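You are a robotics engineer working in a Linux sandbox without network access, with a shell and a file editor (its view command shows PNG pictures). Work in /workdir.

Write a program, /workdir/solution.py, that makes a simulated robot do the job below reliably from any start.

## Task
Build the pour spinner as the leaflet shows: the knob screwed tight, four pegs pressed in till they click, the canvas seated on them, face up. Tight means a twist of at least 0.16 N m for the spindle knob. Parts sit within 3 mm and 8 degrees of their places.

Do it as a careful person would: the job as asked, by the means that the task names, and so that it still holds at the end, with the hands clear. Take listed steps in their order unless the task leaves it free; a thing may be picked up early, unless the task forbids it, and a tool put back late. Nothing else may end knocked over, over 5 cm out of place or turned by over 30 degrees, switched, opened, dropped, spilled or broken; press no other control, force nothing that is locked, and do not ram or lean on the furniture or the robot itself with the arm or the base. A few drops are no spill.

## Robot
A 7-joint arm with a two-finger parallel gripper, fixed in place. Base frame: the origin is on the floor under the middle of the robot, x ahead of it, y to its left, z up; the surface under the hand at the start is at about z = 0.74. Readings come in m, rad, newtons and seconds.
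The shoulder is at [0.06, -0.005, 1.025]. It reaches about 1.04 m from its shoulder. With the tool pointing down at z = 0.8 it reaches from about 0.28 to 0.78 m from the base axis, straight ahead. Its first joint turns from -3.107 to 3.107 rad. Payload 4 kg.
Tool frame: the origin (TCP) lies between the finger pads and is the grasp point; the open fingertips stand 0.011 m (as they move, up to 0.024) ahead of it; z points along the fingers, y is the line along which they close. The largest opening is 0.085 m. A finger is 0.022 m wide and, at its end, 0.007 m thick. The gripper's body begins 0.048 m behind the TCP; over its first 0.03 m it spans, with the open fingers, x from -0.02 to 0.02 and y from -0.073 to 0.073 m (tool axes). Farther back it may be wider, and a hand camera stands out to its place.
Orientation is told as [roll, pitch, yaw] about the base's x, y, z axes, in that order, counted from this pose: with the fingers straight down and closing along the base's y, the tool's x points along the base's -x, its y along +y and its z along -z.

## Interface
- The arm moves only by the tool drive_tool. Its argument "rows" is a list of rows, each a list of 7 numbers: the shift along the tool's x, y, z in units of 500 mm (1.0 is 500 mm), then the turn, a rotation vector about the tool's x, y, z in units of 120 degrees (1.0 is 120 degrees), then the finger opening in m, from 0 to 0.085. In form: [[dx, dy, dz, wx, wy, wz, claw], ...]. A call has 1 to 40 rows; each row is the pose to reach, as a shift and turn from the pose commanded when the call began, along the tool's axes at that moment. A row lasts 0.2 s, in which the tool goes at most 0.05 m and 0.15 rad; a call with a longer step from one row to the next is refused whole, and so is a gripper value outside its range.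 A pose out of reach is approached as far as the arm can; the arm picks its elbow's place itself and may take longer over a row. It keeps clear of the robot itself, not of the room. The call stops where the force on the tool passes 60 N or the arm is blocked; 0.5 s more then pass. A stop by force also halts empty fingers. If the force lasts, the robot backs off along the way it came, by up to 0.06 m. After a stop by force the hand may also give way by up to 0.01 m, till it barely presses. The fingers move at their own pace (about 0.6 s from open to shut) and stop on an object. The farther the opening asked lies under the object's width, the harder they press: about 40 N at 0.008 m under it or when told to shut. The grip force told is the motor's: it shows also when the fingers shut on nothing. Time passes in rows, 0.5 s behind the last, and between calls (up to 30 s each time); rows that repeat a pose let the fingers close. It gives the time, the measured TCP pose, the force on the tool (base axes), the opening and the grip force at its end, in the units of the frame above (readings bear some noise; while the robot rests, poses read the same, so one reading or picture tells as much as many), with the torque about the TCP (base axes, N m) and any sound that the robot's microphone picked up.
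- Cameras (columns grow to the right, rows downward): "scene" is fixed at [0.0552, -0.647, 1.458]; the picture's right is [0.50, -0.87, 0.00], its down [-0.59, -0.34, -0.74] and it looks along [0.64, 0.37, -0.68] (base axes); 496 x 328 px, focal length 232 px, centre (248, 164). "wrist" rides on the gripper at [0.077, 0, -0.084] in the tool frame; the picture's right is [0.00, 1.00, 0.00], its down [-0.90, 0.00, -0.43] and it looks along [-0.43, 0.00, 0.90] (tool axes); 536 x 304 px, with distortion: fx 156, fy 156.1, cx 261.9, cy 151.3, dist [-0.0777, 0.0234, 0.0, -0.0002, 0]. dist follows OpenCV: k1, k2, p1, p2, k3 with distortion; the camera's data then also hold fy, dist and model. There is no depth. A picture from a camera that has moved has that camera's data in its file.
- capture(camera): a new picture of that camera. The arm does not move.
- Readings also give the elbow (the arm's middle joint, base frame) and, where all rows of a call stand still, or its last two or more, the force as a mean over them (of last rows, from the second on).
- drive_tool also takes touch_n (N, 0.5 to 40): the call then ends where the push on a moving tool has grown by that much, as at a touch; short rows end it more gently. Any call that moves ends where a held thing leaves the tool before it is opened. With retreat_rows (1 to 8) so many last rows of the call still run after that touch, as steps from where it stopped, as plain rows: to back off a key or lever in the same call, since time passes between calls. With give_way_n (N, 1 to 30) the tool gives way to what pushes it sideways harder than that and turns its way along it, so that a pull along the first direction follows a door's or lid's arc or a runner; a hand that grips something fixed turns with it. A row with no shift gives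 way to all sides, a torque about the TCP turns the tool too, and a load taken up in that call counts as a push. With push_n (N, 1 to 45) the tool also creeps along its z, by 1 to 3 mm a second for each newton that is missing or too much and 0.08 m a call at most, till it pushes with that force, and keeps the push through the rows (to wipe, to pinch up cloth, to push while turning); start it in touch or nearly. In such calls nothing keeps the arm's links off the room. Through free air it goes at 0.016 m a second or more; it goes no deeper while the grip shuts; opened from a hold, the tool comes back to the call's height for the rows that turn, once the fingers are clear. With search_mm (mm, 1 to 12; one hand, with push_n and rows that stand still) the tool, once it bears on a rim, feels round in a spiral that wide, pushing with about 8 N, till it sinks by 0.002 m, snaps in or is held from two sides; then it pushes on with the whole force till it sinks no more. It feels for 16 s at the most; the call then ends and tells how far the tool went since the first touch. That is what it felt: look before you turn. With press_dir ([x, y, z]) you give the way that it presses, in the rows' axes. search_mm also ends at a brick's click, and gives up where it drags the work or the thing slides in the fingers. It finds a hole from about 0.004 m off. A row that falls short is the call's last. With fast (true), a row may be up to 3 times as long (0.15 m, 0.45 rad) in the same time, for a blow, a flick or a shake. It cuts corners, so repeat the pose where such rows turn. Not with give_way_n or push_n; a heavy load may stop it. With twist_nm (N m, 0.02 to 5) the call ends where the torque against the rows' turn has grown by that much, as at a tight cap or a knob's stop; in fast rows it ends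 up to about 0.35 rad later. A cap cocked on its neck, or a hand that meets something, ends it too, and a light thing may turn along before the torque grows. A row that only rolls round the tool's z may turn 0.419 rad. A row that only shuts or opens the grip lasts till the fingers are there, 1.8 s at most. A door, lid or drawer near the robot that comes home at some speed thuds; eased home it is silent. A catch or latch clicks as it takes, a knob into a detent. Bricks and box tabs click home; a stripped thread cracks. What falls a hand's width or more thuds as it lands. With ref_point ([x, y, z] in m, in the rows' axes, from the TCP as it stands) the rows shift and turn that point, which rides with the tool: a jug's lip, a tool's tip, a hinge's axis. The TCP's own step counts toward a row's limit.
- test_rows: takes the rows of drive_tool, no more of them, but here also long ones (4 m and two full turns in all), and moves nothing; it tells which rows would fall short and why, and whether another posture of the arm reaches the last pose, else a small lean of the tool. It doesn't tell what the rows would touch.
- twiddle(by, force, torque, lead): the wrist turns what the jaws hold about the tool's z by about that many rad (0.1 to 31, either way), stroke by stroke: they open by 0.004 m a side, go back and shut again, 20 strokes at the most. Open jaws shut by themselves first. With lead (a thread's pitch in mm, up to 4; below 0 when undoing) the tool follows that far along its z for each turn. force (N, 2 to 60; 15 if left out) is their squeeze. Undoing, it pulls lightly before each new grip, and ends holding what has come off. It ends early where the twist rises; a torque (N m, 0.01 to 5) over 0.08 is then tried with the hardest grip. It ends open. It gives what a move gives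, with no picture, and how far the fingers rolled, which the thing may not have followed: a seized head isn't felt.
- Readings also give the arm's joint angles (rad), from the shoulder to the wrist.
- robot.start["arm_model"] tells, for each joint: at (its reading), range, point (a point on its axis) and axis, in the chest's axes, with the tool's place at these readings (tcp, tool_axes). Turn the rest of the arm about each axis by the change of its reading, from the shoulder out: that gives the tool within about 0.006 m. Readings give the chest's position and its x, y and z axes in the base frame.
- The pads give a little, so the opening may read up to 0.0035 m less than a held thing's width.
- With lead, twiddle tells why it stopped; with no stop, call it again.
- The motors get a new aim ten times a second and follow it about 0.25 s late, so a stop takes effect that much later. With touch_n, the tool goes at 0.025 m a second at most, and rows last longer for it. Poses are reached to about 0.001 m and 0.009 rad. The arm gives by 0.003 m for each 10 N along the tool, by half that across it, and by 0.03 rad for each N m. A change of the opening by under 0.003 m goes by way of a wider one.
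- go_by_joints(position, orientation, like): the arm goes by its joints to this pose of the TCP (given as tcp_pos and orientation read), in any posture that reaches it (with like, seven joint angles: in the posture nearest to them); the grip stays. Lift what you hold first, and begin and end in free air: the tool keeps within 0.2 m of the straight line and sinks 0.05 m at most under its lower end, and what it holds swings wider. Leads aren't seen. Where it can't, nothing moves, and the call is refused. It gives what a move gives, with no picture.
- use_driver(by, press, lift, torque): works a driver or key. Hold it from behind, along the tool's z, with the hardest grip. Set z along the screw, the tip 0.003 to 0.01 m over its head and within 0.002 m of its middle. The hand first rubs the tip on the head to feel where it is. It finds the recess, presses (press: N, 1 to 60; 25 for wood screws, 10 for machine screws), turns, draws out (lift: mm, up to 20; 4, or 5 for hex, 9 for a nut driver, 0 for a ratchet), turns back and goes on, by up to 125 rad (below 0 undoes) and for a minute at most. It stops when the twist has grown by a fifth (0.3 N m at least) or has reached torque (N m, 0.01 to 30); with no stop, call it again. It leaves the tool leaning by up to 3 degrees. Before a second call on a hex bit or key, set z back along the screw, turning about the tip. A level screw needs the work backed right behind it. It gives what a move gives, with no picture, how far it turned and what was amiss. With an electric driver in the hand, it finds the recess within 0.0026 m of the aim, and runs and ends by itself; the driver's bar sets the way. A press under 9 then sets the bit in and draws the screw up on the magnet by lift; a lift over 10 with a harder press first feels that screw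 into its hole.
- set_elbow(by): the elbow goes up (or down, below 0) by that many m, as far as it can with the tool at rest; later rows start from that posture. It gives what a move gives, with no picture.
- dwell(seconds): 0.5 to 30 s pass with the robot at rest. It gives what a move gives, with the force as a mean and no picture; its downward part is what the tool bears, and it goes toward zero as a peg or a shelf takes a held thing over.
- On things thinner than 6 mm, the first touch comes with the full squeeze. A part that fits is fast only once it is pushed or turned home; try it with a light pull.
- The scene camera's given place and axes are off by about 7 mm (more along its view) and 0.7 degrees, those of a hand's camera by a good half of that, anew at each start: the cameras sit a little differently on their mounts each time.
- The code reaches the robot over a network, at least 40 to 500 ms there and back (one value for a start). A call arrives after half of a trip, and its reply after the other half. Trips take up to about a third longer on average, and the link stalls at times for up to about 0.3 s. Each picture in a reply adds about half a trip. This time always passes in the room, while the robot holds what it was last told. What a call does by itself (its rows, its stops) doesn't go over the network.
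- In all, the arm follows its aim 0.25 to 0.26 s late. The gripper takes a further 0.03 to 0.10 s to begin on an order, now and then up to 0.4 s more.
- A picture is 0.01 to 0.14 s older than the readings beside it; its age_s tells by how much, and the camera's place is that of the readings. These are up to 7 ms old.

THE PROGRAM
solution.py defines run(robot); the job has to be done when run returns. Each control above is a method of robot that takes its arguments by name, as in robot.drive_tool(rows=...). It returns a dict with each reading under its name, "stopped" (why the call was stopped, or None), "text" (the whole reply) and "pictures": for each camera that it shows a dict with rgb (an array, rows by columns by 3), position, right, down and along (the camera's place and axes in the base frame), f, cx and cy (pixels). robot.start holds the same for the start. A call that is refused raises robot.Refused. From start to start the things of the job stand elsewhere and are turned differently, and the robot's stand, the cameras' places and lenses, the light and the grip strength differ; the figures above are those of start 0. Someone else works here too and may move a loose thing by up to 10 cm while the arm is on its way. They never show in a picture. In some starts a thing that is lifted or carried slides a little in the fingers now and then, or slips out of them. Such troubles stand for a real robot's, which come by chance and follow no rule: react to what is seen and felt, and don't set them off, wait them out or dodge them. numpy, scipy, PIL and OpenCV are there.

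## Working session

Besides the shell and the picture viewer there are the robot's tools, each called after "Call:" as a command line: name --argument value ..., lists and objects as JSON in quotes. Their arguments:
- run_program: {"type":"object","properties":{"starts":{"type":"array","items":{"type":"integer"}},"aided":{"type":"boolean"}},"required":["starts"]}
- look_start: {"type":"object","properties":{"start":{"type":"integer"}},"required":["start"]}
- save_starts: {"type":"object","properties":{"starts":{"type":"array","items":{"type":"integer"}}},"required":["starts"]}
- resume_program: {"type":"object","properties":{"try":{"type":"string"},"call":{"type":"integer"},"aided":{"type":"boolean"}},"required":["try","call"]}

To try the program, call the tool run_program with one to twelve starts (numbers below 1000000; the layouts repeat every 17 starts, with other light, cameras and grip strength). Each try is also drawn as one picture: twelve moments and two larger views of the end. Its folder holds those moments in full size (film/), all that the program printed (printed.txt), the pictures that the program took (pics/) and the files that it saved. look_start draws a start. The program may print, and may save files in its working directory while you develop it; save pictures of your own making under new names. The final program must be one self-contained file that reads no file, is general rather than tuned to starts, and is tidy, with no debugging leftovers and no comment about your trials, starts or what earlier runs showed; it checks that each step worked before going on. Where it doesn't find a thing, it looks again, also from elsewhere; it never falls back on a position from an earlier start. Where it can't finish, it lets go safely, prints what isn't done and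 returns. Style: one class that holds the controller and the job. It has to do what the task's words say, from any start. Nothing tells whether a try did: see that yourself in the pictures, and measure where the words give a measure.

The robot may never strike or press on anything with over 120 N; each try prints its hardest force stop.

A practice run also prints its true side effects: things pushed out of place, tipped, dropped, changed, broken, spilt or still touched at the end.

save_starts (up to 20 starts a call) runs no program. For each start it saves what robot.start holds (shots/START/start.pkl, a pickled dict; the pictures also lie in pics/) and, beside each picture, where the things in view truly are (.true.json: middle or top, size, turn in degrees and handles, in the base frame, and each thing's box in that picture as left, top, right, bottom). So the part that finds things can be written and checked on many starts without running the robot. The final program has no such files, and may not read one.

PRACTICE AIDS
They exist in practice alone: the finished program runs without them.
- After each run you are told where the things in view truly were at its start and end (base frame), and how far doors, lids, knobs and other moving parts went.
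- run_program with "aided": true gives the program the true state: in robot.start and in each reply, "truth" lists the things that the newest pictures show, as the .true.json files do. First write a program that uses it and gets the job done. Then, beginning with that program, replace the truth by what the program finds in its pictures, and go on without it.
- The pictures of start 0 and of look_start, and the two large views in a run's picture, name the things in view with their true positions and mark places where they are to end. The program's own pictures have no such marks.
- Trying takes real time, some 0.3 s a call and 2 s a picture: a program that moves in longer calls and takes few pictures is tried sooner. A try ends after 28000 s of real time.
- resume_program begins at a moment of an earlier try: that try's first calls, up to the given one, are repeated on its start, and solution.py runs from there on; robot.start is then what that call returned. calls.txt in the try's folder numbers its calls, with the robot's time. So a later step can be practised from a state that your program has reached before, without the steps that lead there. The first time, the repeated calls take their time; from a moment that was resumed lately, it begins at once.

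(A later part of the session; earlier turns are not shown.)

```bash
cd /workdir; cat dev/mk dev/dbg.py; ls runs | tail -14; grep -n "canvas" runs/041_start190/log.txt | cut -c1-220 | tail -80
```

```text
#!/bin/bash
# mk [clean] : builds solution.py
cd /workdir; cat src/[a-y]_*.py > solution.py; [ "$1" = clean ] || cat dev/dbg.py $1 >> solution.py; python -m py_compile solution.py; wc -l solution.py

# ======== debugging wrapper (development only) ========
import pickle, builtins, time, traceback, functools
np.set_printoptions(precision=4, suppress=True, linewidth=220)
_log = open('log.txt', 'w')
def LOG(*a): builtins.print(*a, file=_log, flush=True)
def print(*a): LOG('PRINT', *a); builtins.print(*a)
_N = {'ball bearing':'bearing','hub disc':'hub','brass collar':'collar','blue spinner arm':'blue arm','orange spinner arm':'orange arm','spindle knob':'knob','canvas peg':'peg','square canvas':'canvas','peg rack':'rack','canvas rest':'rest','spinner base':'tray'}
class Rec:
    def __init__(s, r): s.r = r; s.start = r.start; s.Refused = r.Refused; s.n = 0; s.canvas = False; s.pics = 0; s.truth = r.start.get('truth'); s.f = open('calls.pkl', 'wb'); pickle.dump(r.start, s.f)
    def __getattr__(s, k):
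        def f(**kw):
            s.n += 1
            try: rep = getattr(s.r, k)(**kw)
            except s.Refused as e: LOG('REFUSED', k, e); raise
            pickle.dump((k, kw, rep), s.f); s.f.flush()
            if k == 'capture': s.truth = rep.get('truth'); s.pics += 1
            else:
                odd = {a: b for a, b in rep.items() if not a.startswith('stopped') and a not in ('mean force','tcp_pos','orientation','ft_force','moment','grip_width','gripper_force','stops so far','time_s','text','pictures','truth','joint angles','elbow','chest position','chest axes',"joints allow a turn about the tool's z of")}
                LOG(f'    #{s.n}', k[:5], len(kw.get('rows', ())), {a: b for a, b in kw.items() if a != 'rows'} or '', rep.get('tcp_pos'), 'F', rep.get('ft_force'), rep.get('moment') if 'touch_n' in kw or s.canvas else '', 'w', rep.get('grip_width'), 't', rep.get('time_s'), (rep.get('stopped') or '')[:70], odd or '')
            return rep
        return f
def true_of(b, name, pose):
    kind = 'peg' if name.startswith('peg') else name
    h = SHAPES[kind].points[:, 2].max() if kind != 'tray' else 0.09
    c = carry(pose, h / 2 * UP)
    L = [t for t in b.robot.truth or [] if _N.get(t['name']) == kind]
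    if not L: return f'{name} at {c.round(4)} tilt {np.degrees(tilt_of(pose)):.1f}'
    t = min(L, key=lambda t: length(np.array(t['centre']) - c)); e = (c - np.array(t['centre']) - 0.0005 * UP) * 1000
    y = f" yawerr {np.degrees(wrap(bearing_of(pose[:3,0])-np.radians(t['yaw']),np.pi/2)):.1f}" if kind.endswith('arm') or kind == 'canvas' else ''
    return f"{name} true {t['centre']} err {e.round(1)} tilt {np.degrees(tilt_of(pose)):.1f}/{t['tilt']}{y}"
_fit = fit; _last = [None]
def fit(*a, **k): r = _fit(*a, **k); _last[0] = r; return r
def sup(): return f'sup {_last[0].support:.2f}/{_last[0].seen:.0f}'
def hook(name, after=None, before=None):
    if not hasattr(SpinnerBuilder, name): return
    f = getattr(SpinnerBuilder, name)
    def g(s, *a, **k):
        if before: LOG(before(s, *a))
        t0 = time.process_time(); r = f(s, *a, **k); dt = time.process_time() - t0
        if after: LOG(after(s, r, *a), f'[{dt:.0f}s]' if dt > 3 else '')
        return r
    setattr(SpinnerBuilder, name, g)
def _look(s, r):
    pickle.dump(dict(things={k: v.pose for k, v in s.things.items()}, held=s.held and (s.held.name, s.held.pose), truth=s.robot.truth, grey=s.grey, mount=s.mount, tool=s.tool, width=s.width, call=s.robot.n, done=list(s.done)), open(f'v{s.robot.pics:03d}.pkl', 'wb'))
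    return f'  look v{s.robot.pics} #{s.robot.n}' + (' ' + true_of(s, 'canvas', s.tool @ s.held.pose) if s.held and s.held.name == 'canvas' else '')
hook('look', _look)
hook('survey', lambda s, r: 'SURVEY mount ' + str((s.mount[:3, 3] * 1000).round(1)) + '\n' + '\n'.join(f'  {k} {t.pose[:3,3].round(3)} {getattr(t,"score",0):.2f}' for k, t in s.things.items()))
hook('confirm', lambda s, r, n, v: f'  confirm {r} {sup()} ' + true_of(s, n, s.things[n].pose))
hook('check_in_hand', lambda s, r, v: f'  in hand {sup()} {(s.held.pose[:3,3]*1000).round(1)} ' + true_of(s, s.held.name, s.tool @ s.held.pose), lambda s, v: f'  prior         {(s.held.pose[:3,3]*1000).round(1)} ' + true_of(s, s.held.name, s.tool @ s.held.pose))
hook('find_spindle', lambda s, r, v: f'  spindle {sup()} {r[:2]} ' + true_of(s, 'tray', s.things['tray'].pose))
hook('find_rotor', lambda s, r, v: f'  rotor {r} {sup()} yaw {np.degrees(bearing_of(s.things["blue arm"].pose[:3,0])):.1f} ' + true_of(s, 'blue arm', s.things['blue arm'].pose))
hook('height_on_spindle', lambda s, r, n, v: f'  height {r and round(r*1000,1)} ' + true_of(s, n, s.things[n].pose))
hook('choose_grip', lambda s, r, n, *a: f'  grip {n} NONE' if r[0] is None else f'  grip {n} direct {r[1]} cost {r[0].cost:.2f} lean {np.degrees(tilt_of(-r[0].tool)):.0f} open {r[0].opening:.3f} posture {np.round(posture(s.shoulder,r[0].tool),2)}')
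hook('spot', lambda s, r, n, *a: f'  spot {n} {[(t.pose[:3,3].round(3),round(t.score,2),round(tilt_of(t.pose),1)) for t in r]}')
hook('spot_fallen', lambda s, r, n, *a: f'  fallen {n} ' + (f'S {r[0].score:.2f} floor {r[0].floor-TABLE:.3f} ' + true_of(s, n, r[0].pose) if r else 'NONE'))
hook('let_go', lambda s, r, p: f'  let go tilt {np.degrees(tilt_of(p)):.0f}')
hook('touch', lambda s, r, *a: f'  touch {r}' + (f' z {(s.tool@s.held.pose)[2,3]-TABLE:.4f}' if s.held else ''))
hook('measure_canvas', lambda s, r: f'  seated {r[1]} off {((s.things["canvas"].pose-s.things["tray"].pose)[:3,3]*1000-105*UP).round(1)} ' + true_of(s, 'canvas', s.things['canvas'].pose))
hook('feel_in', lambda s, r, *a: f'  feel {r} clicks {s.clicks}' + (f' z {s.held_pose()[2,3]-TABLE:.4f}' if s.held else ''))
hook('twist_knob', lambda s, r, *a: f'  twist {r}')
hook('grasp', lambda s, r, *a: f'  grasp {r} w {s.width}')
for _n in ('make_room', 'turn_rotor', 'drag', 'nudge_canvas', 'inspect_rotor', 'stack', 'press_peg', 'search', 'put_down', 'by_joints', 'lay_canvas'): hook(_n, None, lambda s, *a, n=_n: f'== {n} {a[0] if a and isinstance(a[0],str) else ""} #{s.robot.n}')
_lc = SpinnerBuilder.lay_canvas
def lay_canvas(s, n): s.robot.canvas = True; return _lc(s, n)
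SpinnerBuilder.lay_canvas = lay_canvas
def run(robot):
    b = SpinnerBuilder(Rec(robot))
    try: b.build()
    except Exception: LOG(traceback.format_exc()); raise
    LOG('END', b.done, 'cpu', time.process_time())
040_start8
040_start9
041_start174
041_start175
041_start177
041_start179
041_start180
041_start186
041_start188
041_start190
041_start198
041_start199
041_start201
041_start218
23:  spot canvas [(array([ 0.693, -0.736,  0.781]), np.float64(0.82), 0.0)] 
38:  canvas [ 0.693 -0.736  0.781] 0.82
404:== lay_canvas canvas #240
410:  grip canvas direct True cost 2.01 lean 79 open 0.041 posture [0.59 0.84 1.2 ] 
413:  confirm True sup 0.93/381 canvas true [0.694, -0.736, 0.788] err [-1.6  0.2  0. ] tilt 0.0/0 yawerr 0.6 
483:  seated False off [-10.1  -7.4   4.7] canvas true [0.611, -0.378, 0.858] err [-1.1 -0.4 -0.4] tilt 6.0/6 yawerr -0.2 
484:== nudge_canvas  #301
497:  seated False off [-5.2 -1.2  5.4] canvas true [0.615, -0.372, 0.858] err [-0.7  0.   0.3] tilt 7.6/8 yawerr 0.1 
498:== nudge_canvas  #310
522:  seated False off [-4.8 -0.7  4.8] canvas true [0.616, -0.371, 0.857] err [-1.2 -0.6  0.7] tilt 7.0/7 yawerr -0.0 
523:== nudge_canvas  #328
545:  seated False off [-4.2  1.   2.2] canvas true [0.617, -0.369, 0.855] err [-1.3 -0.6  0.2] tilt 4.2/4 yawerr 0.0 
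546:== nudge_canvas  #344
568:  seated False off [-3.6  0.8  1.9] canvas true [0.617, -0.37, 0.855] err [-0.4  0.2 -0.1] tilt 3.9/4 yawerr -0.5 
569:== nudge_canvas  #360
590:  seated False off [-2.6  3.   1. ] canvas true [0.619, -0.367, 0.854] err [-1.3 -0.5 -0. ] tilt 2.0/2 yawerr 0.4 
591:== nudge_canvas  #375
606:  seated False off [-2.9  0.1  0.8] canvas true [0.618, -0.37, 0.854] err [-0.5 -0.3 -0.2] tilt 2.2/2 yawerr -0.4 
607:== nudge_canvas  #385
631:  seated False off [-2.7  1.8  1.1] canvas true [0.619, -0.368, 0.853] err [-1.4 -0.6  1.1] tilt 1.7/2 yawerr -0.1 
632:== nudge_canvas  #403
649:PRINT the canvas is not down in the middle of the pegs; trying again
650:== lay_canvas canvas #415
654:  seated True off [-2.4  1.4  0.7] canvas true [0.619, -0.369, 0.853] err [-0.9  0.   0.7] tilt 1.2/1 yawerr 0.2 
655:== nudge_canvas  #417
671:  seated True off [-2.3 -0.2  0.4] canvas true [0.619, -0.37, 0.853] err [-1.  -0.8  0.4] tilt 1.3/1 yawerr 0.2 
672:== nudge_canvas  #429
694:  seated True off [-2.5  0.5  0.7] canvas true [0.619, -0.37, 0.853] err [-0.8 -0.4  0.6] tilt 1.4/1 yawerr -0.0 
695:== nudge_canvas  #445
717:  seated True off [-2.4  0.5  0.5] canvas true [0.619, -0.37, 0.853] err [-1.  -0.1  0.5] tilt 1.2/1 yawerr 0.5 
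718:== nudge_canvas  #461
742:  seated True off [-2.2  0.9  0.6] canvas true [0.619, -0.369, 0.853] err [-0.8 -0.7  0.6] tilt 0.7/1 yawerr -0.0 
743:== nudge_canvas  #479
757:  seated True off [-2.2 -0.9  0.4] canvas true [0.619, -0.371, 0.853] err [-0.7 -0.2  0.4] tilt 0.6/1 yawerr 0.4 
758:== nudge_canvas  #489
770:  seated True off [-1.9  1.1  0.6] canvas true [0.62, -0.369, 0.853] err [-1.6 -0.5  0.6] tilt 0.6/0 yawerr -0.1 
771:== nudge_canvas  #497
787:  seated True off [-1.9 -1.4  0.5] canvas true [0.62, -0.372, 0.853] err [-1.3 -0.1  0.5] tilt 0.5/0 yawerr -0.4 
788:== nudge_canvas  #509
799:PRINT the canvas is not down in the middle of the pegs; trying again
800:== lay_canvas canvas #517
804:  seated True off [-1.9  1.1  0.3] canvas true [0.62, -0.369, 0.853] err [-1.3 -0.3  0.3] tilt 0.5/0 yawerr 0.1 
805:== nudge_canvas  #519
821:  seated True off [-1.9 -0.3  0.3] canvas true [0.62, -0.37, 0.853] err [-1.4 -0.9  0.3] tilt 0.4/0 yawerr 0.3 
822:== nudge_canvas  #531
846:  seated True off [-2.2  0.6  0.5] canvas true [0.619, -0.37, 0.853] err [-0.5 -0.1  0.5] tilt 0.4/0 yawerr 0.1 
847:== nudge_canvas  #549
871:  seated True off [-1.9  0.7  0.3] canvas true [0.62, -0.369, 0.853] err [-1.3 -0.8  0.3] tilt 0.5/0 yawerr 0.3 
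872:== nudge_canvas  #567
887:  seated True off [-2.1 -1.7  0.8] canvas true [0.62, -0.372, 0.853] err [-1.4  0.   0.8] tilt 0.5/0 yawerr 0.4 
888:== nudge_canvas  #578
901:  seated True off [-1.6  1.7  0.6] canvas true [0.62, -0.369, 0.853] err [-1.1  0.3  0.6] tilt 0.5/0 yawerr 0.5 
902:== nudge_canvas  #587
917:  seated True off [-1.7 -1.4  0.6] canvas true [0.62, -0.372, 0.853] err [-0.9 -0.2  0.6] tilt 0.5/0 yawerr -0.0 
920:END ['bearing', 'hub', 'blue arm', 'orange arm', 'collar', 'knob', 'peg 1', 'peg 2', 'peg 3', 'peg 4', 'canvas'] cpu 35.415252902
```

```bash
cd /workdir; sed -n 404,650p runs/041_start190/log.txt | cut -c1-210
```

```text
== lay_canvas canvas #240
== inspect_rotor  #240
    #241 drive 4  [0.5939, -0.355, 0.93] F [-0.1, -0.7, -0.9] [-0.02, -0.03, -0.04] w 0.0853 t 595.6  
  look v40 #242 
  spindle sup 0.55/868 [ 0.6204 -0.3709] tray true [0.621, -0.37, 0.785] err [-0.6 -0.9  0. ] tilt 0.0/0 
  rotor True sup 0.66/682 yaw 90.9 blue arm true [0.621, -0.37, 0.802] err [-1.2 -0.4  0.2] tilt 0.3/0 yawerr -0.1 
  grip canvas direct True cost 2.01 lean 79 open 0.041 posture [0.59 0.84 1.2 ] 
    #243 drive 10  [0.6176, -0.6499, 0.8668] F [-0.7, -0.1, 0.2] [0.01, -0.04, -0.01] w 0.0853 t 600.4  
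  look v41 #244 
  confirm True sup 0.93/381 canvas true [0.694, -0.736, 0.788] err [-1.6  0.2  0. ] tilt 0.0/0 yawerr 0.6 
    #245 drive 4  [0.6017, -0.6472, 0.8687] F [0.0, 0.2, -1.2] [-0.03, -0.03, 0.06] w 0.0413 t 602.6  
    #246 drive 4  [0.5886, -0.6448, 0.8696] F [-0.3, -0.1, 0.4] [0.02, 0.0, -0.03] w 0.0413 t 605.1  
    #247 drive 4  [0.576, -0.6427, 0.8424] F [0.4, 0.3, -0.4] [0.03, 0.0, -0.03] w 0.0413 t 607.0  
    #248 drive 1  [0.5756, -0.6421, 0.8131] F [0.0, -0.3, 0.2] [-0.02, -0.01, -0.01] w 0.0413 t 608.1  
    #249 drive 1  [0.5933, -0.6582, 0.8044] F [-0.6, -0.9, 0.2] [0.03, 0.04, 0.06] w 0.0413 t 609.2  
    #250 drive 1  [0.596, -0.6566, 0.8025] F [-0.3, -0.6, 0.2] [0.03, -0.01, 0.0] w 0.0413 t 610.3  
    #251 drive 1  [0.5955, -0.6569, 0.804] F [-0.2, -0.2, -0.1] [-0.01, 0.01, 0.01] w 0.0413 t 611.5  
    #252 drive 13 {'touch_n': 4} [0.6152, -0.6708, 0.795] F [0.3, 0.6, 0.3] [-0.01, 0.0, 0.0] w 0.0413 t 615.0  
  touch False 
    #253 drive 3  [0.6129, -0.6682, 0.8167] F [-0.5, 0.6, -0.7] [-0.04, 0.0, -0.02] w 0.0413 t 616.5  
    #254 drive 1  [0.6127, -0.6683, 0.8184] F [0.6, 0.6, -0.3] [-0.01, -0.02, -0.01] w 0.0413 t 617.6  
    #255 drive 1  [0.6127, -0.6682, 0.818] F [-0.1, -0.8, -0.3] [0.06, 0.03, 0.01] w 0.0118 t 619.0  
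    #256 drive 3  [0.6129, -0.6689, 0.8583] F [-0.2, -0.5, -0.5] [0.08, 0.09, -0.01] w 0.0118 t 620.7  
  grasp True w 0.0118 
    #257 drive 4  [0.6152, -0.5929, 0.9458] F [0.3, -0.1, -0.5] [0.07, 0.04, 0.0] w 0.0118 t 622.7  
    #258 drive 4  [0.6165, -0.446, 0.9416] F [0.1, -0.3, -0.4] [0.03, 0.04, 0.0] w 0.0118 t 624.5  
    #259 drive 4  [0.6162, -0.2966, 0.9434] F [0.2, 0.8, -0.5] [0.07, -0.01, 0.03] w 0.0118 t 627.5  
    #260 set_e 0 {'by': 0.2} [0.6161, -0.2974, 0.9433] F [0.4, 1.2, -1.3] [0.11, 0.0, -0.01] w 0.0118 t 631.3  
    #261 drive 3  [0.6202, -0.2586, 0.8847] F [-0.2, 0.4, -1.0] [0.06, -0.01, -0.03] w 0.0118 t 633.5  
    #262 set_e 0 {'by': 0.2} [0.6202, -0.2589, 0.8844] F [-0.8, 0.8, -1.7] [0.08, -0.01, -0.01] w 0.0118 t 636.9  {'out of reach, approached as far as the arm can': 'row 1'}
    #263 drive 2  [0.6193, -0.2581, 0.8671] F [0.8, 1.1, 0.0] [0.09, -0.02, 0.01] w 0.0118 t 638.2  
    #264 drive 1  [0.6186, -0.2592, 0.867] F [-0.6, 0.1, -1.3] [0.1, 0.02, -0.01] w 0.0118 t 639.2  
    #265 drive 7 {'touch_n': 2.5} [0.6184, -0.2603, 0.8606] F [0.4, -0.2, -1.3] [0.04, -0.02, 0.03] w 0.0118 t 641.2 stopped in row 6: the force on the tool changed by as much as was aske 
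  touch True z 0.1122 
    #266 drive 1  [0.6183, -0.2592, 0.8677] F [-0.3, 0.3, -1.4] [0.06, 0.0, -0.01] w 0.0118 t 642.2  
    #267 drive 1  [0.6213, -0.26, 0.8672] F [-0.7, 0.6, 0.0] [0.07, -0.02, 0.03] w 0.0118 t 643.2  
    #268 drive 1  [0.6229, -0.2596, 0.8685] F [0.3, 1.0, -1.3] [0.03, -0.05, -0.03] w 0.0118 t 644.3  
    #269 drive 8 {'touch_n': 2.5} [0.6228, -0.2603, 0.8607] F [0.3, 0.0, -0.7] [-0.01, -0.02, 0.03] w 0.0118 t 646.5 stopped in row 7: the force on the tool changed by as much as was aske 
  touch True z 0.1127 
    #270 drive 1  [0.6227, -0.2603, 0.8678] F [-0.6, 0.2, -0.6] [0.06, 0.01, -0.01] w 0.0118 t 647.5  
    #271 drive 1  [0.6219, -0.256, 0.868] F [0.4, 0.8, -0.7] [0.09, -0.01, 0.01] w 0.0118 t 648.6  
    #272 drive 1  [0.6215, -0.2565, 0.8679] F [-0.4, -0.8, -1.0] [0.09, 0.0, -0.03] w 0.0118 t 649.7  
    #273 drive 8 {'touch_n': 2.5} [0.6207, -0.2565, 0.8604] F [-0.1, -0.4, -0.4] [0.03, -0.05, 0.04] w 0.0118 t 651.7 stopped in row 6: the force on the tool changed by as much as was aske 
  touch True z 0.1120 
    #274 drive 1  [0.6203, -0.2564, 0.8673] F [0.0, 0.5, -1.1] [0.07, -0.02, -0.01] w 0.0118 t 652.9  
    #275 drive 1  [0.6173, -0.2565, 0.868] F [0.4, 0.7, -0.4] [0.07, -0.03, -0.01] w 0.0118 t 653.9  
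    #276 drive 8 {'touch_n': 2.5} [0.6178, -0.2564, 0.8604] F [0.4, 0.5, 0.9] [-0.01, -0.01, 0.0] w 0.0118 t 656.2 stopped in row 7: the force on the tool changed by as much as was aske 
  touch True z 0.1129 
    #277 drive 1  [0.6178, -0.2561, 0.8673] F [-0.3, 0.2, -0.7] [0.11, -0.03, -0.03] w 0.0118 t 657.3  
    #278 drive 1  [0.6157, -0.2598, 0.8685] F [-0.3, 0.3, -0.8] [0.13, 0.0, -0.03] w 0.0118 t 658.3  
    #279 drive 8 {'touch_n': 2.5} [0.6159, -0.2592, 0.8612] F [0.5, -0.6, -0.3] [-0.01, -0.04, 0.05] w 0.0118 t 660.6 stopped in row 7: the force on the tool changed by as much as was aske 
  touch True z 0.1124 
    #280 drive 1  [0.6155, -0.2593, 0.8668] F [-0.2, -0.1, -0.6] [0.09, -0.03, 0.03] w 0.0118 t 661.8  
    #281 drive 1  [0.6173, -0.2617, 0.8671] F [1.2, -0.4, -1.0] [0.09, 0.0, -0.01] w 0.0118 t 662.8  
    #282 drive 1  [0.6176, -0.263, 0.8681] F [-0.4, 0.5, -1.4] [0.1, -0.02, -0.04] w 0.0118 t 663.9  
    #283 drive 8 {'touch_n': 2.5} [0.6182, -0.2629, 0.8602] F [0.6, -0.5, 0.2] [0.03, -0.03, -0.03] w 0.0118 t 666.1 stopped in row 7: the force on the tool changed by as much as was aske 
  touch True z 0.1120 
    #284 drive 1  [0.6179, -0.2627, 0.868] F [0.1, 1.6, -0.5] [0.06, -0.01, 0.0] w 0.0118 t 667.2  
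    #285 drive 1  [0.6211, -0.2636, 0.8677] F [0.0, -0.5, -0.7] [0.09, 0.0, 0.01] w 0.0118 t 668.3  
    #286 drive 1  [0.6209, -0.2635, 0.8673] F [-0.3, 0.1, -0.3] [0.11, -0.01, 0.0] w 0.0118 t 669.4  
    #287 drive 1  [0.6215, -0.262, 0.8674] F [0.2, 0.5, -0.2] [0.11, 0.03, 0.01] w 0.0118 t 670.5  
    #288 drive 7 {'touch_n': 2.5} [0.6215, -0.2622, 0.8604] F [0.1, -0.1, 0.7] [0.0, -0.03, 0.0] w 0.0118 t 672.6 stopped in row 6: the force on the tool changed by as much as was aske 
  touch True z 0.1118 
    #289 drive 1  [0.6206, -0.2624, 0.8671] F [0.4, 0.2, 0.0] [0.12, -0.01, 0.0] w 0.0118 t 673.7  
    #290 drive 1  [0.6194, -0.2589, 0.8685] F [-0.2, -0.1, -0.1] [0.11, -0.01, 0.04] w 0.0118 t 674.8  
    #291 drive 1  [0.618, -0.2587, 0.8675] F [0.9, -0.8, -0.6] [0.06, -0.04, 0.03] w 0.0118 t 675.8  
    #292 drive 1  [0.6197, -0.2594, 0.8671] F [-0.2, -1.2, -0.2] [0.07, -0.03, 0.01] w 0.0118 t 676.9  
    #293 drive 1  [0.6198, -0.2594, 0.8674] F [0.2, 0.3, -0.8] [0.11, -0.01, 0.0] w 0.0118 t 677.9  
    #294 drive 7 {'touch_n': 2.5} [0.6195, -0.2592, 0.8607] F [0.3, 0.6, 0.4] [0.01, -0.06, 0.0] w 0.0118 t 680.0 stopped in row 6: the force on the tool changed by as much as was aske 
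  touch True z 0.1123 
    #295 drive 1  [0.6195, -0.2591, 0.8606] F [-0.5, 0.2, -0.5] [0.0, -0.03, 0.01] w 0.0322 t 681.2  
    #296 drive 3  [0.6184, -0.2099, 0.8608] F [0.1, 0.0, 0.2] [0.0, -0.01, -0.01] w 0.0322 t 682.6  
  let go tilt 0 
    #297 drive 4  [0.6175, -0.221, 0.9609] F [-0.2, -0.7, -0.9] [-0.03, -0.01, -0.03] w 0.085 t 684.5  
    #298 drive 4  [0.6101, -0.2644, 0.9616] F [-1.4, 0.1, -0.4] [0.0, -0.03, -0.01] w 0.085 t 686.2  
    #299 drive 4  [0.6018, -0.3096, 0.9622] F [-0.4, 0.6, 0.1] [-0.01, -0.01, -0.01] w 0.085 t 687.8  
    #300 drive 4  [0.5957, -0.3541, 0.9618] F [0.0, -0.3, 1.5] [-0.04, 0.03, -0.02] w 0.085 t 689.4  
  look v42 #301 
  spindle sup 0.35/884 [ 0.6206 -0.3705] tray true [0.621, -0.37, 0.785] err [-0.4 -0.5  0. ] tilt 0.0/0 
  seated False off [-10.1  -7.4   4.7] canvas true [0.611, -0.378, 0.858] err [-1.1 -0.4 -0.4] tilt 6.0/6 yawerr -0.2 
== nudge_canvas  #301
    #302 drive 12  [0.5375, -0.4448, 0.9119] F [1.0, 0.0, 0.1] [0.02, 0.02, -0.01] w 0.0 t 693.4  
    #303 drive 20 {'touch_n': 3} [0.5377, -0.4442, 0.8729] F [-0.6, 0.3, 0.0] [0.02, 0.02, -0.02] w 0.0 t 698.3  
    #304 drive 1 {'touch_n': 3} [0.5379, -0.4442, 0.8711] F [-0.6, -0.3, -0.8] [-0.03, 0.02, 0.01] w 0.0 t 699.3  
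  touch False 
    #305 drive 1  [0.538, -0.4441, 0.871] F [0.0, -1.4, -0.3] [0.02, 0.0, 0.01] w 0.0 t 700.4  
    #306 drive 13 {'touch_n': 2} [0.5536, -0.4314, 0.872] F [-0.2, -0.7, 0.2] [-0.02, 0.0, 0.01] w 0.0 t 703.7 stopped in row 12: the force on the tool changed by as much as was ask 
  touch True 
    #307 drive 2  [0.5385, -0.445, 0.8726] F [0.2, 0.0, -0.3] [0.01, -0.01, 0.03] w 0.0 t 704.9  
    #308 drive 3  [0.5386, -0.4431, 0.912] F [-0.4, 0.5, 0.1] [0.04, 0.0, -0.04] w 0.0 t 706.4  
    #309 drive 12  [0.5952, -0.3537, 0.9623] F [-0.5, 0.0, 0.3] [-0.02, 0.0, 0.01] w 0.0851 t 709.7  
  look v43 #310 
  spindle sup 0.38/883 [ 0.6205 -0.3704] tray true [0.621, -0.37, 0.785] err [-0.5 -0.4  0. ] tilt 0.0/0 
  seated False off [-5.2 -1.2  5.4] canvas true [0.615, -0.372, 0.858] err [-0.7  0.   0.3] tilt 7.6/8 yawerr 0.1 
== nudge_canvas  #310
    #311 drive 4  [0.5504, -0.2974, 0.9109] F [-0.2, -0.2, 0.4] [0.02, -0.01, 0.02] w 0.0002 t 712.0  
    #312 drive 20 {'touch_n': 3} [0.5524, -0.2985, 0.871] F [-0.1, 0.2, 0.4] [0.01, 0.01, 0.0] w 0.0002 t 716.9  
  touch False 
    #313 drive 1  [0.5523, -0.2969, 0.8727] F [0.0, 0.2, 1.4] [-0.03, 0.01, -0.01] w 0.0002 t 717.9  
    #314 drive 1  [0.552, -0.297, 0.8713] F [-0.3, -0.4, -0.4] [0.01, -0.04, 0.0] w 0.0002 t 718.9  
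    #315 drive 8 {'touch_n': 2} [0.5608, -0.3072, 0.8709] F [-1.1, 0.5, 0.6] [-0.01, 0.02, 0.0] w 0.0002 t 721.4  
  touch False 
    #316 drive 2  [0.5515, -0.2972, 0.8722] F [-0.2, -1.1, 0.0] [-0.01, 0.01, 0.02] w 0.0002 t 722.6  
    #317 drive 3  [0.5519, -0.297, 0.9133] F [-0.1, 0.1, 0.8] [-0.04, 0.05, 0.0] w 0.0002 t 724.2  
    #318 drive 13  [0.5461, -0.4404, 0.9114] F [0.8, -0.3, 0.1] [0.01, -0.01, -0.04] w 0.0002 t 727.7  
    #319 drive 20 {'touch_n': 3} [0.545, -0.4409, 0.8717] F [-0.3, -1.3, 0.1] [0.01, -0.01, -0.01] w 0.0002 t 732.6  
  touch False 
    #320 drive 1  [0.545, -0.4407, 0.8712] F [0.9, 0.6, -0.9] [0.02, 0.02, 0.0] w 0.0002 t 733.7  
    #321 drive 1  [0.545, -0.4407, 0.8713] F [0.1, -0.6, -0.2] [0.01, 0.01, -0.02] w 0.0002 t 734.7  
    #322 drive 1  [0.5464, -0.4402, 0.8723] F [0.2, 0.4, 0.4] [0.0, 0.02, 0.02] w 0.0002 t 735.7  
    #323 drive 1  [0.5452, -0.4409, 0.8714] F [-0.2, -1.2, -0.4] [0.13, -0.03, -0.01] w 0.0002 t 736.9  
    #324 drive 9 {'touch_n': 2} [0.5542, -0.4314, 0.8719] F [0.1, 0.0, 0.0] [0.0, 0.02, 0.02] w 0.0002 t 739.5 stopped in row 9: the force on the tool changed by as much as was aske 
  touch True 
    #325 drive 2  [0.5451, -0.4409, 0.8725] F [-0.2, 0.0, 0.3] [0.0, -0.03, -0.02] w 0.0002 t 740.7  
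    #326 drive 3  [0.5451, -0.4397, 0.913] F [0.2, 0.1, -0.4] [-0.03, 0.0, 0.02] w 0.0002 t 742.2  
    #327 drive 12  [0.595, -0.3542, 0.9614] F [0.1, -0.7, -0.2] [-0.03, -0.01, 0.0] w 0.0849 t 745.5  
  look v44 #328 
  spindle sup 0.39/884 [ 0.6206 -0.3705] tray true [0.621, -0.37, 0.785] err [-0.4 -0.5  0. ] tilt 0.0/0 
  seated False off [-4.8 -0.7  4.8] canvas true [0.616, -0.371, 0.857] err [-1.2 -0.6  0.7] tilt 7.0/7 yawerr -0.0 
== nudge_canvas  #328
    #329 drive 4  [0.5523, -0.2978, 0.913] F [-0.1, -0.6, 0.9] [0.04, 0.02, 0.0] w 0.0001 t 747.9  
    #330 drive 20 {'touch_n': 3} [0.5519, -0.2963, 0.872] F [0.6, 0.6, -0.2] [-0.02, -0.02, -0.02] w 0.0001 t 752.7  
    #331 drive 1 {'touch_n': 3} [0.5521, -0.2972, 0.8713] F [0.8, 0.2, 0.1] [0.03, -0.01, 0.0] w 0.0001 t 753.7  
  touch False 
    #332 drive 1  [0.5515, -0.2966, 0.8719] F [-1.1, 0.2, -0.6] [0.01, -0.04, -0.04] w 0.0001 t 754.7  
    #333 drive 8 {'touch_n': 2} [0.5625, -0.3075, 0.8723] F [-1.0, 0.7, 0.2] [0.02, 0.0, 0.01] w 0.0001 t 757.2  
  touch False 
    #334 drive 2  [0.5514, -0.298, 0.8721] F [-0.1, 0.2, 1.2] [-0.05, -0.01, -0.02] w 0.0001 t 758.6  
    #335 drive 3  [0.5517, -0.2969, 0.9124] F [-0.8, 0.1, 0.8] [0.01, 0.04, 0.0] w 0.0001 t 760.0  
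    #336 drive 13  [0.5475, -0.4389, 0.9125] F [0.2, -0.6, 0.2] [0.0, 0.0, -0.02] w 0.0001 t 763.6  
    #337 drive 20 {'touch_n': 3} [0.5457, -0.4409, 0.8739] F [1.1, 1.1, 0.2] [0.0, 0.03, -0.01] w 0.0001 t 768.5  
    #338 drive 1 {'touch_n': 3} [0.5464, -0.44, 0.8715] F [-0.7, -0.4, -0.1] [0.06, 0.01, -0.04] w 0.0001 t 769.5  
  touch False 
    #339 drive 1  [0.5464, -0.4399, 0.8717] F [0.7, 0.2, -0.2] [-0.01, 0.03, 0.0] w 0.0001 t 770.6  
    #340 drive 8 {'touch_n': 2} [0.5572, -0.43, 0.8723] F [0.1, 0.1, 0.3] [-0.01, 0.0, 0.01] w 0.0001 t 773.5 stopped in row 8: the force on the tool changed by as much as was aske 
  touch True 
    #341 drive 2  [0.5463, -0.4396, 0.8726] F [1.0, 0.7, 0.5] [-0.01, -0.02, 0.01] w 0.0001 t 774.7  
    #342 drive 3  [0.5463, -0.4399, 0.9119] F [0.4, -0.4, -0.7] [0.01, 0.01, 0.01] w 0.0001 t 776.1  
    #343 drive 12  [0.5952, -0.3537, 0.9617] F [0.0, 0.0, 0.6] [0.0, -0.02, -0.01] w 0.0852 t 779.5  
  look v45 #344 
  spindle sup 0.38/883 [ 0.6205 -0.3705] tray true [0.621, -0.37, 0.785] err [-0.5 -0.5  0. ] tilt 0.0/0 
  seated False off [-4.2  1.   2.2] canvas true [0.617, -0.369, 0.855] err [-1.3 -0.6  0.2] tilt 4.2/4 yawerr 0.0 
== nudge_canvas  #344
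    #345 drive 4  [0.5499, -0.2964, 0.9123] F [0.2, -0.1, 0.6] [-0.01, 0.04, 0.02] w 0.0 t 781.8  
    #346 drive 20 {'touch_n': 3} [0.549, -0.2981, 0.8734] F [-0.3, 0.4, -0.6] [-0.01, -0.02, -0.03] w 0.0 t 786.6  
    #347 drive 1 {'touch_n': 3} [0.5491, -0.298, 0.8711] F [-0.7, 0.4, 0.0] [0.01, -0.02, -0.03] w 0.0 t 787.6  
  touch False 
    #348 drive 1  [0.5496, -0.2972, 0.8716] F [0.3, -0.4, 1.1] [0.02, 0.0, 0.0] w 0.0 t 788.7  
    #349 drive 8 {'touch_n': 2} [0.5602, -0.3078, 0.8723] F [0.0, 0.9, -0.1] [0.02, -0.01, 0.02] w 0.0 t 791.4 stopped in row 8: the force on the tool changed by as much as was aske 
  touch True 
    #350 drive 2  [0.549, -0.2975, 0.8721] F [-0.2, 0.5, -0.7] [-0.03, 0.0, -0.03] w 0.0 t 792.6  
    #351 drive 3  [0.5495, -0.297, 0.9118] F [0.3, -0.5, -0.6] [0.0, 0.01, 0.02] w 0.0 t 794.3  
    #352 drive 12  [0.5482, -0.4415, 0.9123] F [0.5, 0.1, -0.5] [-0.03, 0.01, 0.01] w 0.0 t 797.6  
    #353 drive 20 {'touch_n': 3} [0.5481, -0.4395, 0.8738] F [-1.0, 0.5, -0.1] [-0.07, -0.04, 0.02] w 0.0 t 802.5  
    #354 drive 1 {'touch_n': 3} [0.549, -0.44, 0.872] F [-0.8, -0.1, -1.1] [0.01, -0.03, -0.03] w 0.0 t 803.5  
  touch False 
    #355 drive 1  [0.5485, -0.4399, 0.8718] F [0.4, 0.3, 0.8] [0.0, -0.01, 0.02] w 0.0 t 804.6  
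    #356 drive 8 {'touch_n': 2} [0.5575, -0.4299, 0.8722] F [-0.8, -0.2, 0.0] [-0.05, 0.02, 0.02] w 0.0 t 807.6 stopped in row 8: the force on the tool changed by as much as was aske 
  touch True 
    #357 drive 2  [0.5486, -0.4402, 0.8716] F [-0.3, 0.3, 0.7] [-0.02, 0.02, 0.0] w 0.0 t 808.9  
    #358 drive 3  [0.5481, -0.4399, 0.9118] F [1.1, -0.1, -0.4] [-0.03, 0.04, 0.02] w 0.0 t 810.3  
    #359 drive 13  [0.5961, -0.3528, 0.9619] F [-1.0, 0.4, -0.5] [0.01, 0.03, -0.01] w 0.0854 t 813.9  
  look v46 #360 
  spindle sup 0.38/883 [ 0.6207 -0.3705] tray true [0.621, -0.37, 0.785] err [-0.3 -0.5  0. ] tilt 0.0/0 
  seated False off [-3.6  0.8  1.9] canvas true [0.617, -0.37, 0.855] err [-0.4  0.2 -0.1] tilt 3.9/4 yawerr -0.5 
== nudge_canvas  #360
    #361 drive 4  [0.5496, -0.2995, 0.9114] F [0.4, 0.6, 0.4] [0.03, 0.03, 0.01] w 0.0 t 816.2  
    #362 drive 20 {'touch_n': 3} [0.5487, -0.2982, 0.8716] F [0.0, -0.8, -0.2] [-0.03, -0.07, -0.01] w 0.0 t 821.1  
  touch False 
    #363 drive 1  [0.5497, -0.2987, 0.8719] F [0.9, 0.1, 0.2] [0.01, -0.01, 0.02] w 0.0 t 822.1  
    #364 drive 9 {'touch_n': 2} [0.5595, -0.3083, 0.8708] F [-0.1, 0.4, -0.6] [0.02, -0.02, 0.01] w 0.0 t 824.8 stopped in row 9: the force on the tool changed by as much as was aske 
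  touch True 
    #365 drive 2  [0.5492, -0.298, 0.8714] F [0.7, 0.9, 1.0] [0.02, -0.03, 0.04] w 0.0 t 826.0  
    #366 drive 3  [0.5498, -0.2981, 0.9128] F [-0.5, -0.1, 0.6] [-0.02, -0.02, 0.0] w 0.0 t 827.5  
    #367 drive 13  [0.549, -0.4416, 0.9116] F [-0.5, 0.4, 0.2] [0.03, 0.0, 0.01] w 0.0 t 831.0  
    #368 drive 20 {'touch_n': 3} [0.549, -0.4405, 0.8717] F [-0.1, 0.6, 0.1] [0.01, 0.06, -0.03] w 0.0 t 835.8  
  touch False 
    #369 drive 1  [0.55, -0.4409, 0.8719] F [0.4, 0.6, -0.1] [0.01, 0.02, -0.01] w 0.0 t 837.0  
    #370 drive 1  [0.5489, -0.4405, 0.8718] F [0.2, 0.4, 0.6] [-0.02, -0.03, -0.02] w 0.0 t 838.0  
    #371 drive 9 {'touch_n': 2} [0.5605, -0.4303, 0.8724] F [0.0, -0.8, 0.1] [0.0, -0.01, -0.03] w 0.0 t 840.9 stopped in row 9: the force on the tool changed by as much as was aske 
  touch True 
    #372 drive 2  [0.5488, -0.4406, 0.8723] F [0.0, 0.4, 0.7] [0.03, -0.01, -0.01] w 0.0 t 842.1  
    #373 drive 3  [0.5492, -0.44, 0.9121] F [-0.7, -1.0, 0.5] [0.0, -0.01, -0.01] w 0.0 t 843.6  
    #374 drive 13  [0.5958, -0.3555, 0.9615] F [-0.1, 0.1, 0.2] [0.01, -0.02, -0.01] w 0.0853 t 847.2  
  look v47 #375 
  spindle sup 0.40/884 [ 0.6206 -0.3705] tray true [0.621, -0.37, 0.785] err [-0.4 -0.5  0. ] tilt 0.0/0 
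  seated False off [-2.6  3.   1. ] canvas true [0.619, -0.367, 0.854] err [-1.3 -0.5 -0. ] tilt 2.0/2 yawerr 0.4 
== nudge_canvas  #375
== by_joints  #375
    #376 drive 2  [0.5956, -0.3538, 1.0214] F [0.4, -0.7, 0.0] [0.0, 0.05, -0.03] w 0.0853 t 849.2  
    #377 go_by 0 {'position': [0.4705691600146501, -0.37050736256921524, 1.0205000000000002], 'orientation': [0.0, 0.0, 2.4071716552211555], 'like': [-0.7344209983686377, 0.6, 0.0, 1.3, 0.0, 1.444191157695722, 
    #378 drive 6  [0.5487, -0.2998, 0.9108] F [0.3, 0.1, -0.2] [-0.01, 0.03, 0.0] w 0.0 t 854.6  
    #379 drive 20 {'touch_n': 3} [0.5478, -0.2985, 0.8715] F [-0.9, -0.3, 0.0] [0.01, 0.01, -0.01] w 0.0 t 859.4  
  touch False 
    #380 drive 1  [0.5478, -0.2985, 0.8719] F [0.5, 0.3, -1.1] [-0.02, -0.01, 0.01] w 0.0 t 860.5  
    #381 drive 9 {'touch_n': 2} [0.5581, -0.3087, 0.872] F [-0.3, 0.7, -0.2] [0.04, 0.0, 0.03] w 0.0 t 863.4 stopped in row 9: the force on the tool changed by as much as was aske 
  touch True 
    #382 drive 2  [0.5476, -0.2991, 0.8722] F [-0.7, -0.1, 0.2] [-0.03, -0.01, -0.01] w 0.0 t 864.6  
    #383 drive 3  [0.5477, -0.2996, 0.9128] F [0.3, -0.4, -0.1] [0.05, 0.04, 0.01] w 0.0 t 866.2  
    #384 drive 4  [0.5949, -0.3531, 0.9601] F [0.0, -0.1, 0.9] [0.03, -0.01, 0.04] w 0.0853 t 868.1  
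  look v48 #385 
  spindle sup 0.37/884 [ 0.6207 -0.3704] tray true [0.621, -0.37, 0.785] err [-0.3 -0.4  0. ] tilt 0.0/0 
  seated False off [-2.9  0.1  0.8] canvas true [0.618, -0.37, 0.854] err [-0.5 -0.3 -0.2] tilt 2.2/2 yawerr -0.4 
== nudge_canvas  #385
    #386 drive 4  [0.5504, -0.2991, 0.9132] F [0.7, 0.3, 0.2] [-0.02, 0.03, -0.01] w 0.0 t 870.5  
    #387 drive 20 {'touch_n': 3} [0.5503, -0.2994, 0.8731] F [-0.1, -0.2, -0.1] [-0.01, -0.01, 0.01] w 0.0 t 875.3  
    #388 drive 1 {'touch_n': 3} [0.5503, -0.2997, 0.8717] F [0.4, -0.9, -0.1] [0.03, -0.02, 0.04] w 0.0 t 876.4  
  touch False 
    #389 drive 1  [0.5509, -0.2985, 0.8713] F [0.8, -0.1, 0.3] [0.02, 0.01, 0.0] w 0.0 t 877.4  
    #390 drive 1  [0.5498, -0.2986, 0.8715] F [0.7, 0.2, -0.8] [0.03, 0.01, -0.03] w 0.0 t 878.4  
    #391 drive 1  [0.5503, -0.2994, 0.8718] F [0.7, 0.3, 0.3] [0.0, 0.01, 0.0] w 0.0 t 879.5  
    #392 drive 9 {'touch_n': 2} [0.559, -0.3085, 0.872] F [0.1, 0.1, 0.4] [0.02, 0.0, -0.01] w 0.0 t 882.1 stopped in row 9: the force on the tool changed by as much as was aske 
  touch True 
    #393 drive 2  [0.5498, -0.2984, 0.8711] F [-0.3, 0.1, 0.4] [-0.01, 0.0, -0.01] w 0.0 t 883.3  
    #394 drive 3  [0.5491, -0.2992, 0.913] F [0.0, -0.2, 0.3] [0.0, 0.01, 0.02] w 0.0 t 884.8  
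    #395 drive 13  [0.5498, -0.4407, 0.912] F [-0.1, -0.2, 0.1] [0.03, -0.01, -0.04] w 0.0 t 888.3  
    #396 drive 20 {'touch_n': 3} [0.5503, -0.4408, 0.8739] F [0.7, 0.0, -0.5] [0.02, 0.03, 0.04] w 0.0 t 893.1  
    #397 drive 1 {'touch_n': 3} [0.549, -0.4408, 0.8724] F [0.8, 0.5, 0.7] [0.02, 0.02, 0.0] w 0.0 t 894.2  
  touch False 
    #398 drive 1  [0.5493, -0.4405, 0.8722] F [-0.4, 0.4, 0.2] [-0.05, -0.01, 0.0] w 0.0 t 895.2  
    #399 drive 9 {'touch_n': 2} [0.5601, -0.4311, 0.872] F [0.6, -0.5, -0.2] [0.04, -0.01, -0.01] w 0.0 t 898.0 stopped in row 9: the force on the tool changed by as much as was aske 
  touch True 
    #400 drive 2  [0.5492, -0.4417, 0.8716] F [0.4, -0.6, 0.4] [-0.04, 0.03, 0.0] w 0.0 t 899.3  
    #401 drive 3  [0.5493, -0.4417, 0.9133] F [0.1, 0.2, -0.7] [0.02, -0.04, -0.02] w 0.0 t 900.8  
    #402 drive 13  [0.5959, -0.3542, 0.9603] F [-0.4, 0.0, 0.1] [0.0, 0.0, 0.03] w 0.085 t 904.3  
  look v49 #403 
  spindle sup 0.38/884 [ 0.6206 -0.3704] tray true [0.621, -0.37, 0.785] err [-0.4 -0.4  0. ] tilt 0.0/0 
  seated False off [-2.7  1.8  1.1] canvas true [0.619, -0.368, 0.853] err [-1.4 -0.6  1.1] tilt 1.7/2 yawerr -0.1 
== nudge_canvas  #403
    #404 drive 4  [0.5499, -0.2983, 0.9109] F [-0.8, -0.4, 0.7] [0.02, -0.01, 0.0] w 0.0 t 906.6  
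    #405 drive 20 {'touch_n': 3} [0.5488, -0.2988, 0.8718] F [-0.3, -0.3, 0.4] [-0.01, 0.01, 0.0] w 0.0 t 911.4  
  touch False 
    #406 drive 1  [0.5488, -0.2989, 0.8721] F [-0.3, 0.2, -0.7] [0.01, 0.0, -0.04] w 0.0 t 912.5  
    #407 drive 10 {'touch_n': 2} [0.5592, -0.3089, 0.8712] F [-0.4, 0.3, 0.5] [0.01, 0.0, -0.02] w 0.0 t 915.3 stopped in row 10: the force on the tool changed by as much as was ask 
  touch True 
    #408 drive 2  [0.549, -0.2984, 0.8714] F [-0.3, -0.3, 0.3] [-0.05, 0.02, 0.01] w 0.0 t 916.6  
    #409 drive 3  [0.5488, -0.2976, 0.9127] F [-0.7, 0.1, 0.1] [-0.01, 0.0, -0.03] w 0.0 t 918.0  
    #410 drive 13  [0.5521, -0.4411, 0.9118] F [0.1, 0.2, 1.0] [0.01, -0.04, -0.01] w 0.0 t 921.6  
    #411 drive 20 {'touch_n': 3} [0.5509, -0.4397, 0.8714] F [0.2, -0.2, -0.3] [0.01, 0.01, 0.0] w 0.0 t 926.4  
  touch False 
    #412 drive 1  [0.5507, -0.4398, 0.8722] F [-0.4, 0.8, -0.7] [-0.02, 0.02, -0.02] w 0.0 t 927.5  
    #413 drive 8 {'touch_n': 2} [0.5601, -0.4303, 0.8727] F [-1.3, -0.6, 0.3] [-0.01, -0.01, 0.01] w 0.0 t 930.2 stopped in row 8: the force on the tool changed by as much as was aske 
  touch True 
    #414 drive 2  [0.5495, -0.4406, 0.8726] F [0.3, -0.3, 0.1] [-0.02, 0.0, 0.01] w 0.0 t 931.5  
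    #415 drive 3  [0.5505, -0.4405, 0.9108] F [-0.9, -0.1, 0.0] [-0.01, 0.02, 0.01] w 0.0 t 933.0  
PRINT the canvas is not down in the middle of the pegs; trying again
== lay_canvas canvas #415
```

```bash
cd /workdir; for d in runs/03[4-9]_* runs/041_*; do [ -f $d/log.txt ] || continue; n=$(grep -c seated $d/log.txt); [ $n -gt 0 ] || continue; t=$(awk '/== lay_canvas/{f=1} f&&/seated/{exit} f&&/touch (True|False) z/{printf "%s ", substr($4,3,4)}' $d/log.txt); echo "$(basename $d) n=$n | $(grep 'grip canvas' $d/log.txt | head -1 | cut -c27-75) | $t | $(grep seated $d/log.txt | head -1 | cut -c10-42)"; done
```

```text
037_start157 n=2 | cost 2.03 lean 81 open 0.045 posture [0.46 1.3  1 | 1053  | True off [-1.4 -1.5  0.7] canvas 
037_start158 n=2 | cost 2.63 lean 82 open 0.045 posture [0.46 1.35 1 | 1062  | True off [-3.1 -2.4  0.2] canvas 
037_start159 n=3 | cost 1.60 lean 82 open 0.037 posture [0.48 1.26 1 | 1084 1054  | True off [ 2.  -1.8  2. ] canvas 
037_start160 n=2 | cost 1.61 lean 82 open 0.037 posture [0.41 1.5  1 | 1056  | True off [-2.1 -0.9  0.5] canvas 
037_start161 n=3 | cost 1.58 lean 82 open 0.037 posture [0.54 1.09 1 | 1133 1065  | True off [ 0.5 -2.5  1.1] canvas 
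037_start162 n=1 | cost 1.60 lean 82 open 0.037 posture [0.43 1.41 1 | 1099 1042  | True off [ 0.9 -1.1  0.3] canvas 
037_start163 n=2 | cost 1.97 lean 83 open 0.041 posture [0.36 1.61 1 | 1146 1053  | True off [-2.  -2.5  0.8] canvas 
037_start164 n=4 | cost 2.96 lean 73 open 0.045 posture [ 0.6   0.96 | 1099 1055  | True off [ 1.8 -1.4  0.7] canvas 
037_start165 n=4 | cost 2.60 lean 76 open 0.045 posture [ 0.64  0.84 | 1113 1105 1095 1100 1058  | True off [-1.  -3.7  1.3] canvas 
037_start166 n=3 | cost 1.69 lean 82 open 0.041 posture [0.49 1.24 1 | 1056  | True off [-1.2 -1.2 -0. ] canvas 
037_start168 n=2 | cost 1.57 lean 82 open 0.037 posture [0.53 1.2  1 | 1055  | True off [-2.1  0.6  0.3] canvas 
038_start169 n=4 | cost 2.51 lean 76 open 0.045 posture [0.51 1.06 1 | 1103 1092 1089 1098 1104 1112 1110 1108  | False off [-7.1 -5.3  4.5] canvas
038_start170 n=2 | cost 2.13 lean 81 open 0.045 posture [ 0.53  1.09 | 1049  | True off [-0.1 -1.3  0.5] canvas 
038_start171 n=2 | cost 2.12 lean 79 open 0.045 posture [0.57 0.86 1 | 1119 1053  | True off [-0.3 -1.8  0.2] canvas 
038_start172 n=2 | cost 1.61 lean 82 open 0.037 posture [0.49 1.23 1 | 1047  | True off [-1.6  0.3  0.5] canvas 
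038_start173 n=2 | cost 2.01 lean 79 open 0.041 posture [0.59 0.83 1 | 1053  | True off [-1.4 -0.9  0.3] canvas 
038_start176 n=1 | cost 1.71 lean 82 open 0.037 posture [ 0.48  1.26 | 1126 1125 1126 1119 1062  | True off [ 0.5 -1.1  1.8] canvas 
038_start178 n=2 | cost 1.58 lean 82 open 0.037 posture [0.54 1.09 1 | 1049  | True off [-2.2 -0.1  0.8] canvas 
038_start181 n=4 | cost 2.96 lean 73 open 0.045 posture [ 0.6   0.96 | 1121 1057  | True off [ 1.4 -2.4  0.5] canvas 
038_start182 n=4 | cost 2.03 lean 81 open 0.045 posture [ 0.62  0.89 | 1050  | False off [ 3.4 -3.2  9.2] canvas
038_start183 n=1 | cost 1.69 lean 82 open 0.041 posture [0.49 1.23 1 | 1053  | True off [-1.   0.8  0.4] canvas 
038_start185 n=2 | cost 1.57 lean 82 open 0.037 posture [0.53 1.21 1 | 1055  | True off [-1.9  1.2  0.3] canvas 
041_start174 n=3 | cost 2.03 lean 81 open 0.045 posture [0.46 1.3  1 | 1109 1054  | True off [ 1.5 -3.1  1.4] canvas 
041_start175 n=2 | cost 2.63 lean 82 open 0.045 posture [0.45 1.35 1 | 1048  | True off [-2.  -1.3  0.4] canvas 
041_start177 n=2 | cost 1.61 lean 82 open 0.037 posture [0.41 1.49 1 | 1050  | True off [-0.8  1.6  0.2] canvas 
041_start179 n=2 | cost 1.60 lean 82 open 0.037 posture [0.44 1.41 1 | 1059  | True off [-2.3 -0.2  0.2] canvas 
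041_start180 n=2 | cost 1.97 lean 83 open 0.041 posture [0.37 1.61 1 | 1112 1048  | True off [ 1.3 -2.4  0.5] canvas 
041_start186 n=3 | cost 2.51 lean 76 open 0.045 posture [0.51 1.06 1 | 1126 1103 1053  | True off [-2.9 -0.8  1. ] canvas 
041_start188 n=4 | cost 2.12 lean 79 open 0.045 posture [0.57 0.86 1 | 1052  | True off [-1.9 -1.9  0. ] canvas 
041_start190 n=23 | cost 2.01 lean 79 open 0.041 posture [0.59 0.84 1 | 1122 1127 1120 1129 1124 1120 1118 1123  | False off [-10.1  -7.4   4.7] can
041_start198 n=1 | cost 2.96 lean 73 open 0.045 posture [ 0.6   0.96 | 1113 1052  | True off [ 0.  -1.1  0.5] canvas 
041_start199 n=5 | cost 2.04 lean 81 open 0.045 posture [ 0.62  0.9  | 1130 1148 1149 1159 1142 1137 1143 1133  | False off [ 4.8 -2.4  5.4] canvas
041_start201 n=2 | cost 2.45 lean 77 open 0.045 posture [0.56 1.02 1 | 1124 1052  | True off [ 0.6 -2.6  1.1] canvas 
041_start218 n=1 | cost 2.44 lean 77 open 0.045 posture [0.55 1.02 1 | 1083 1132 1053  | True off [-0.4 -0.1  1.6] canvas 
```

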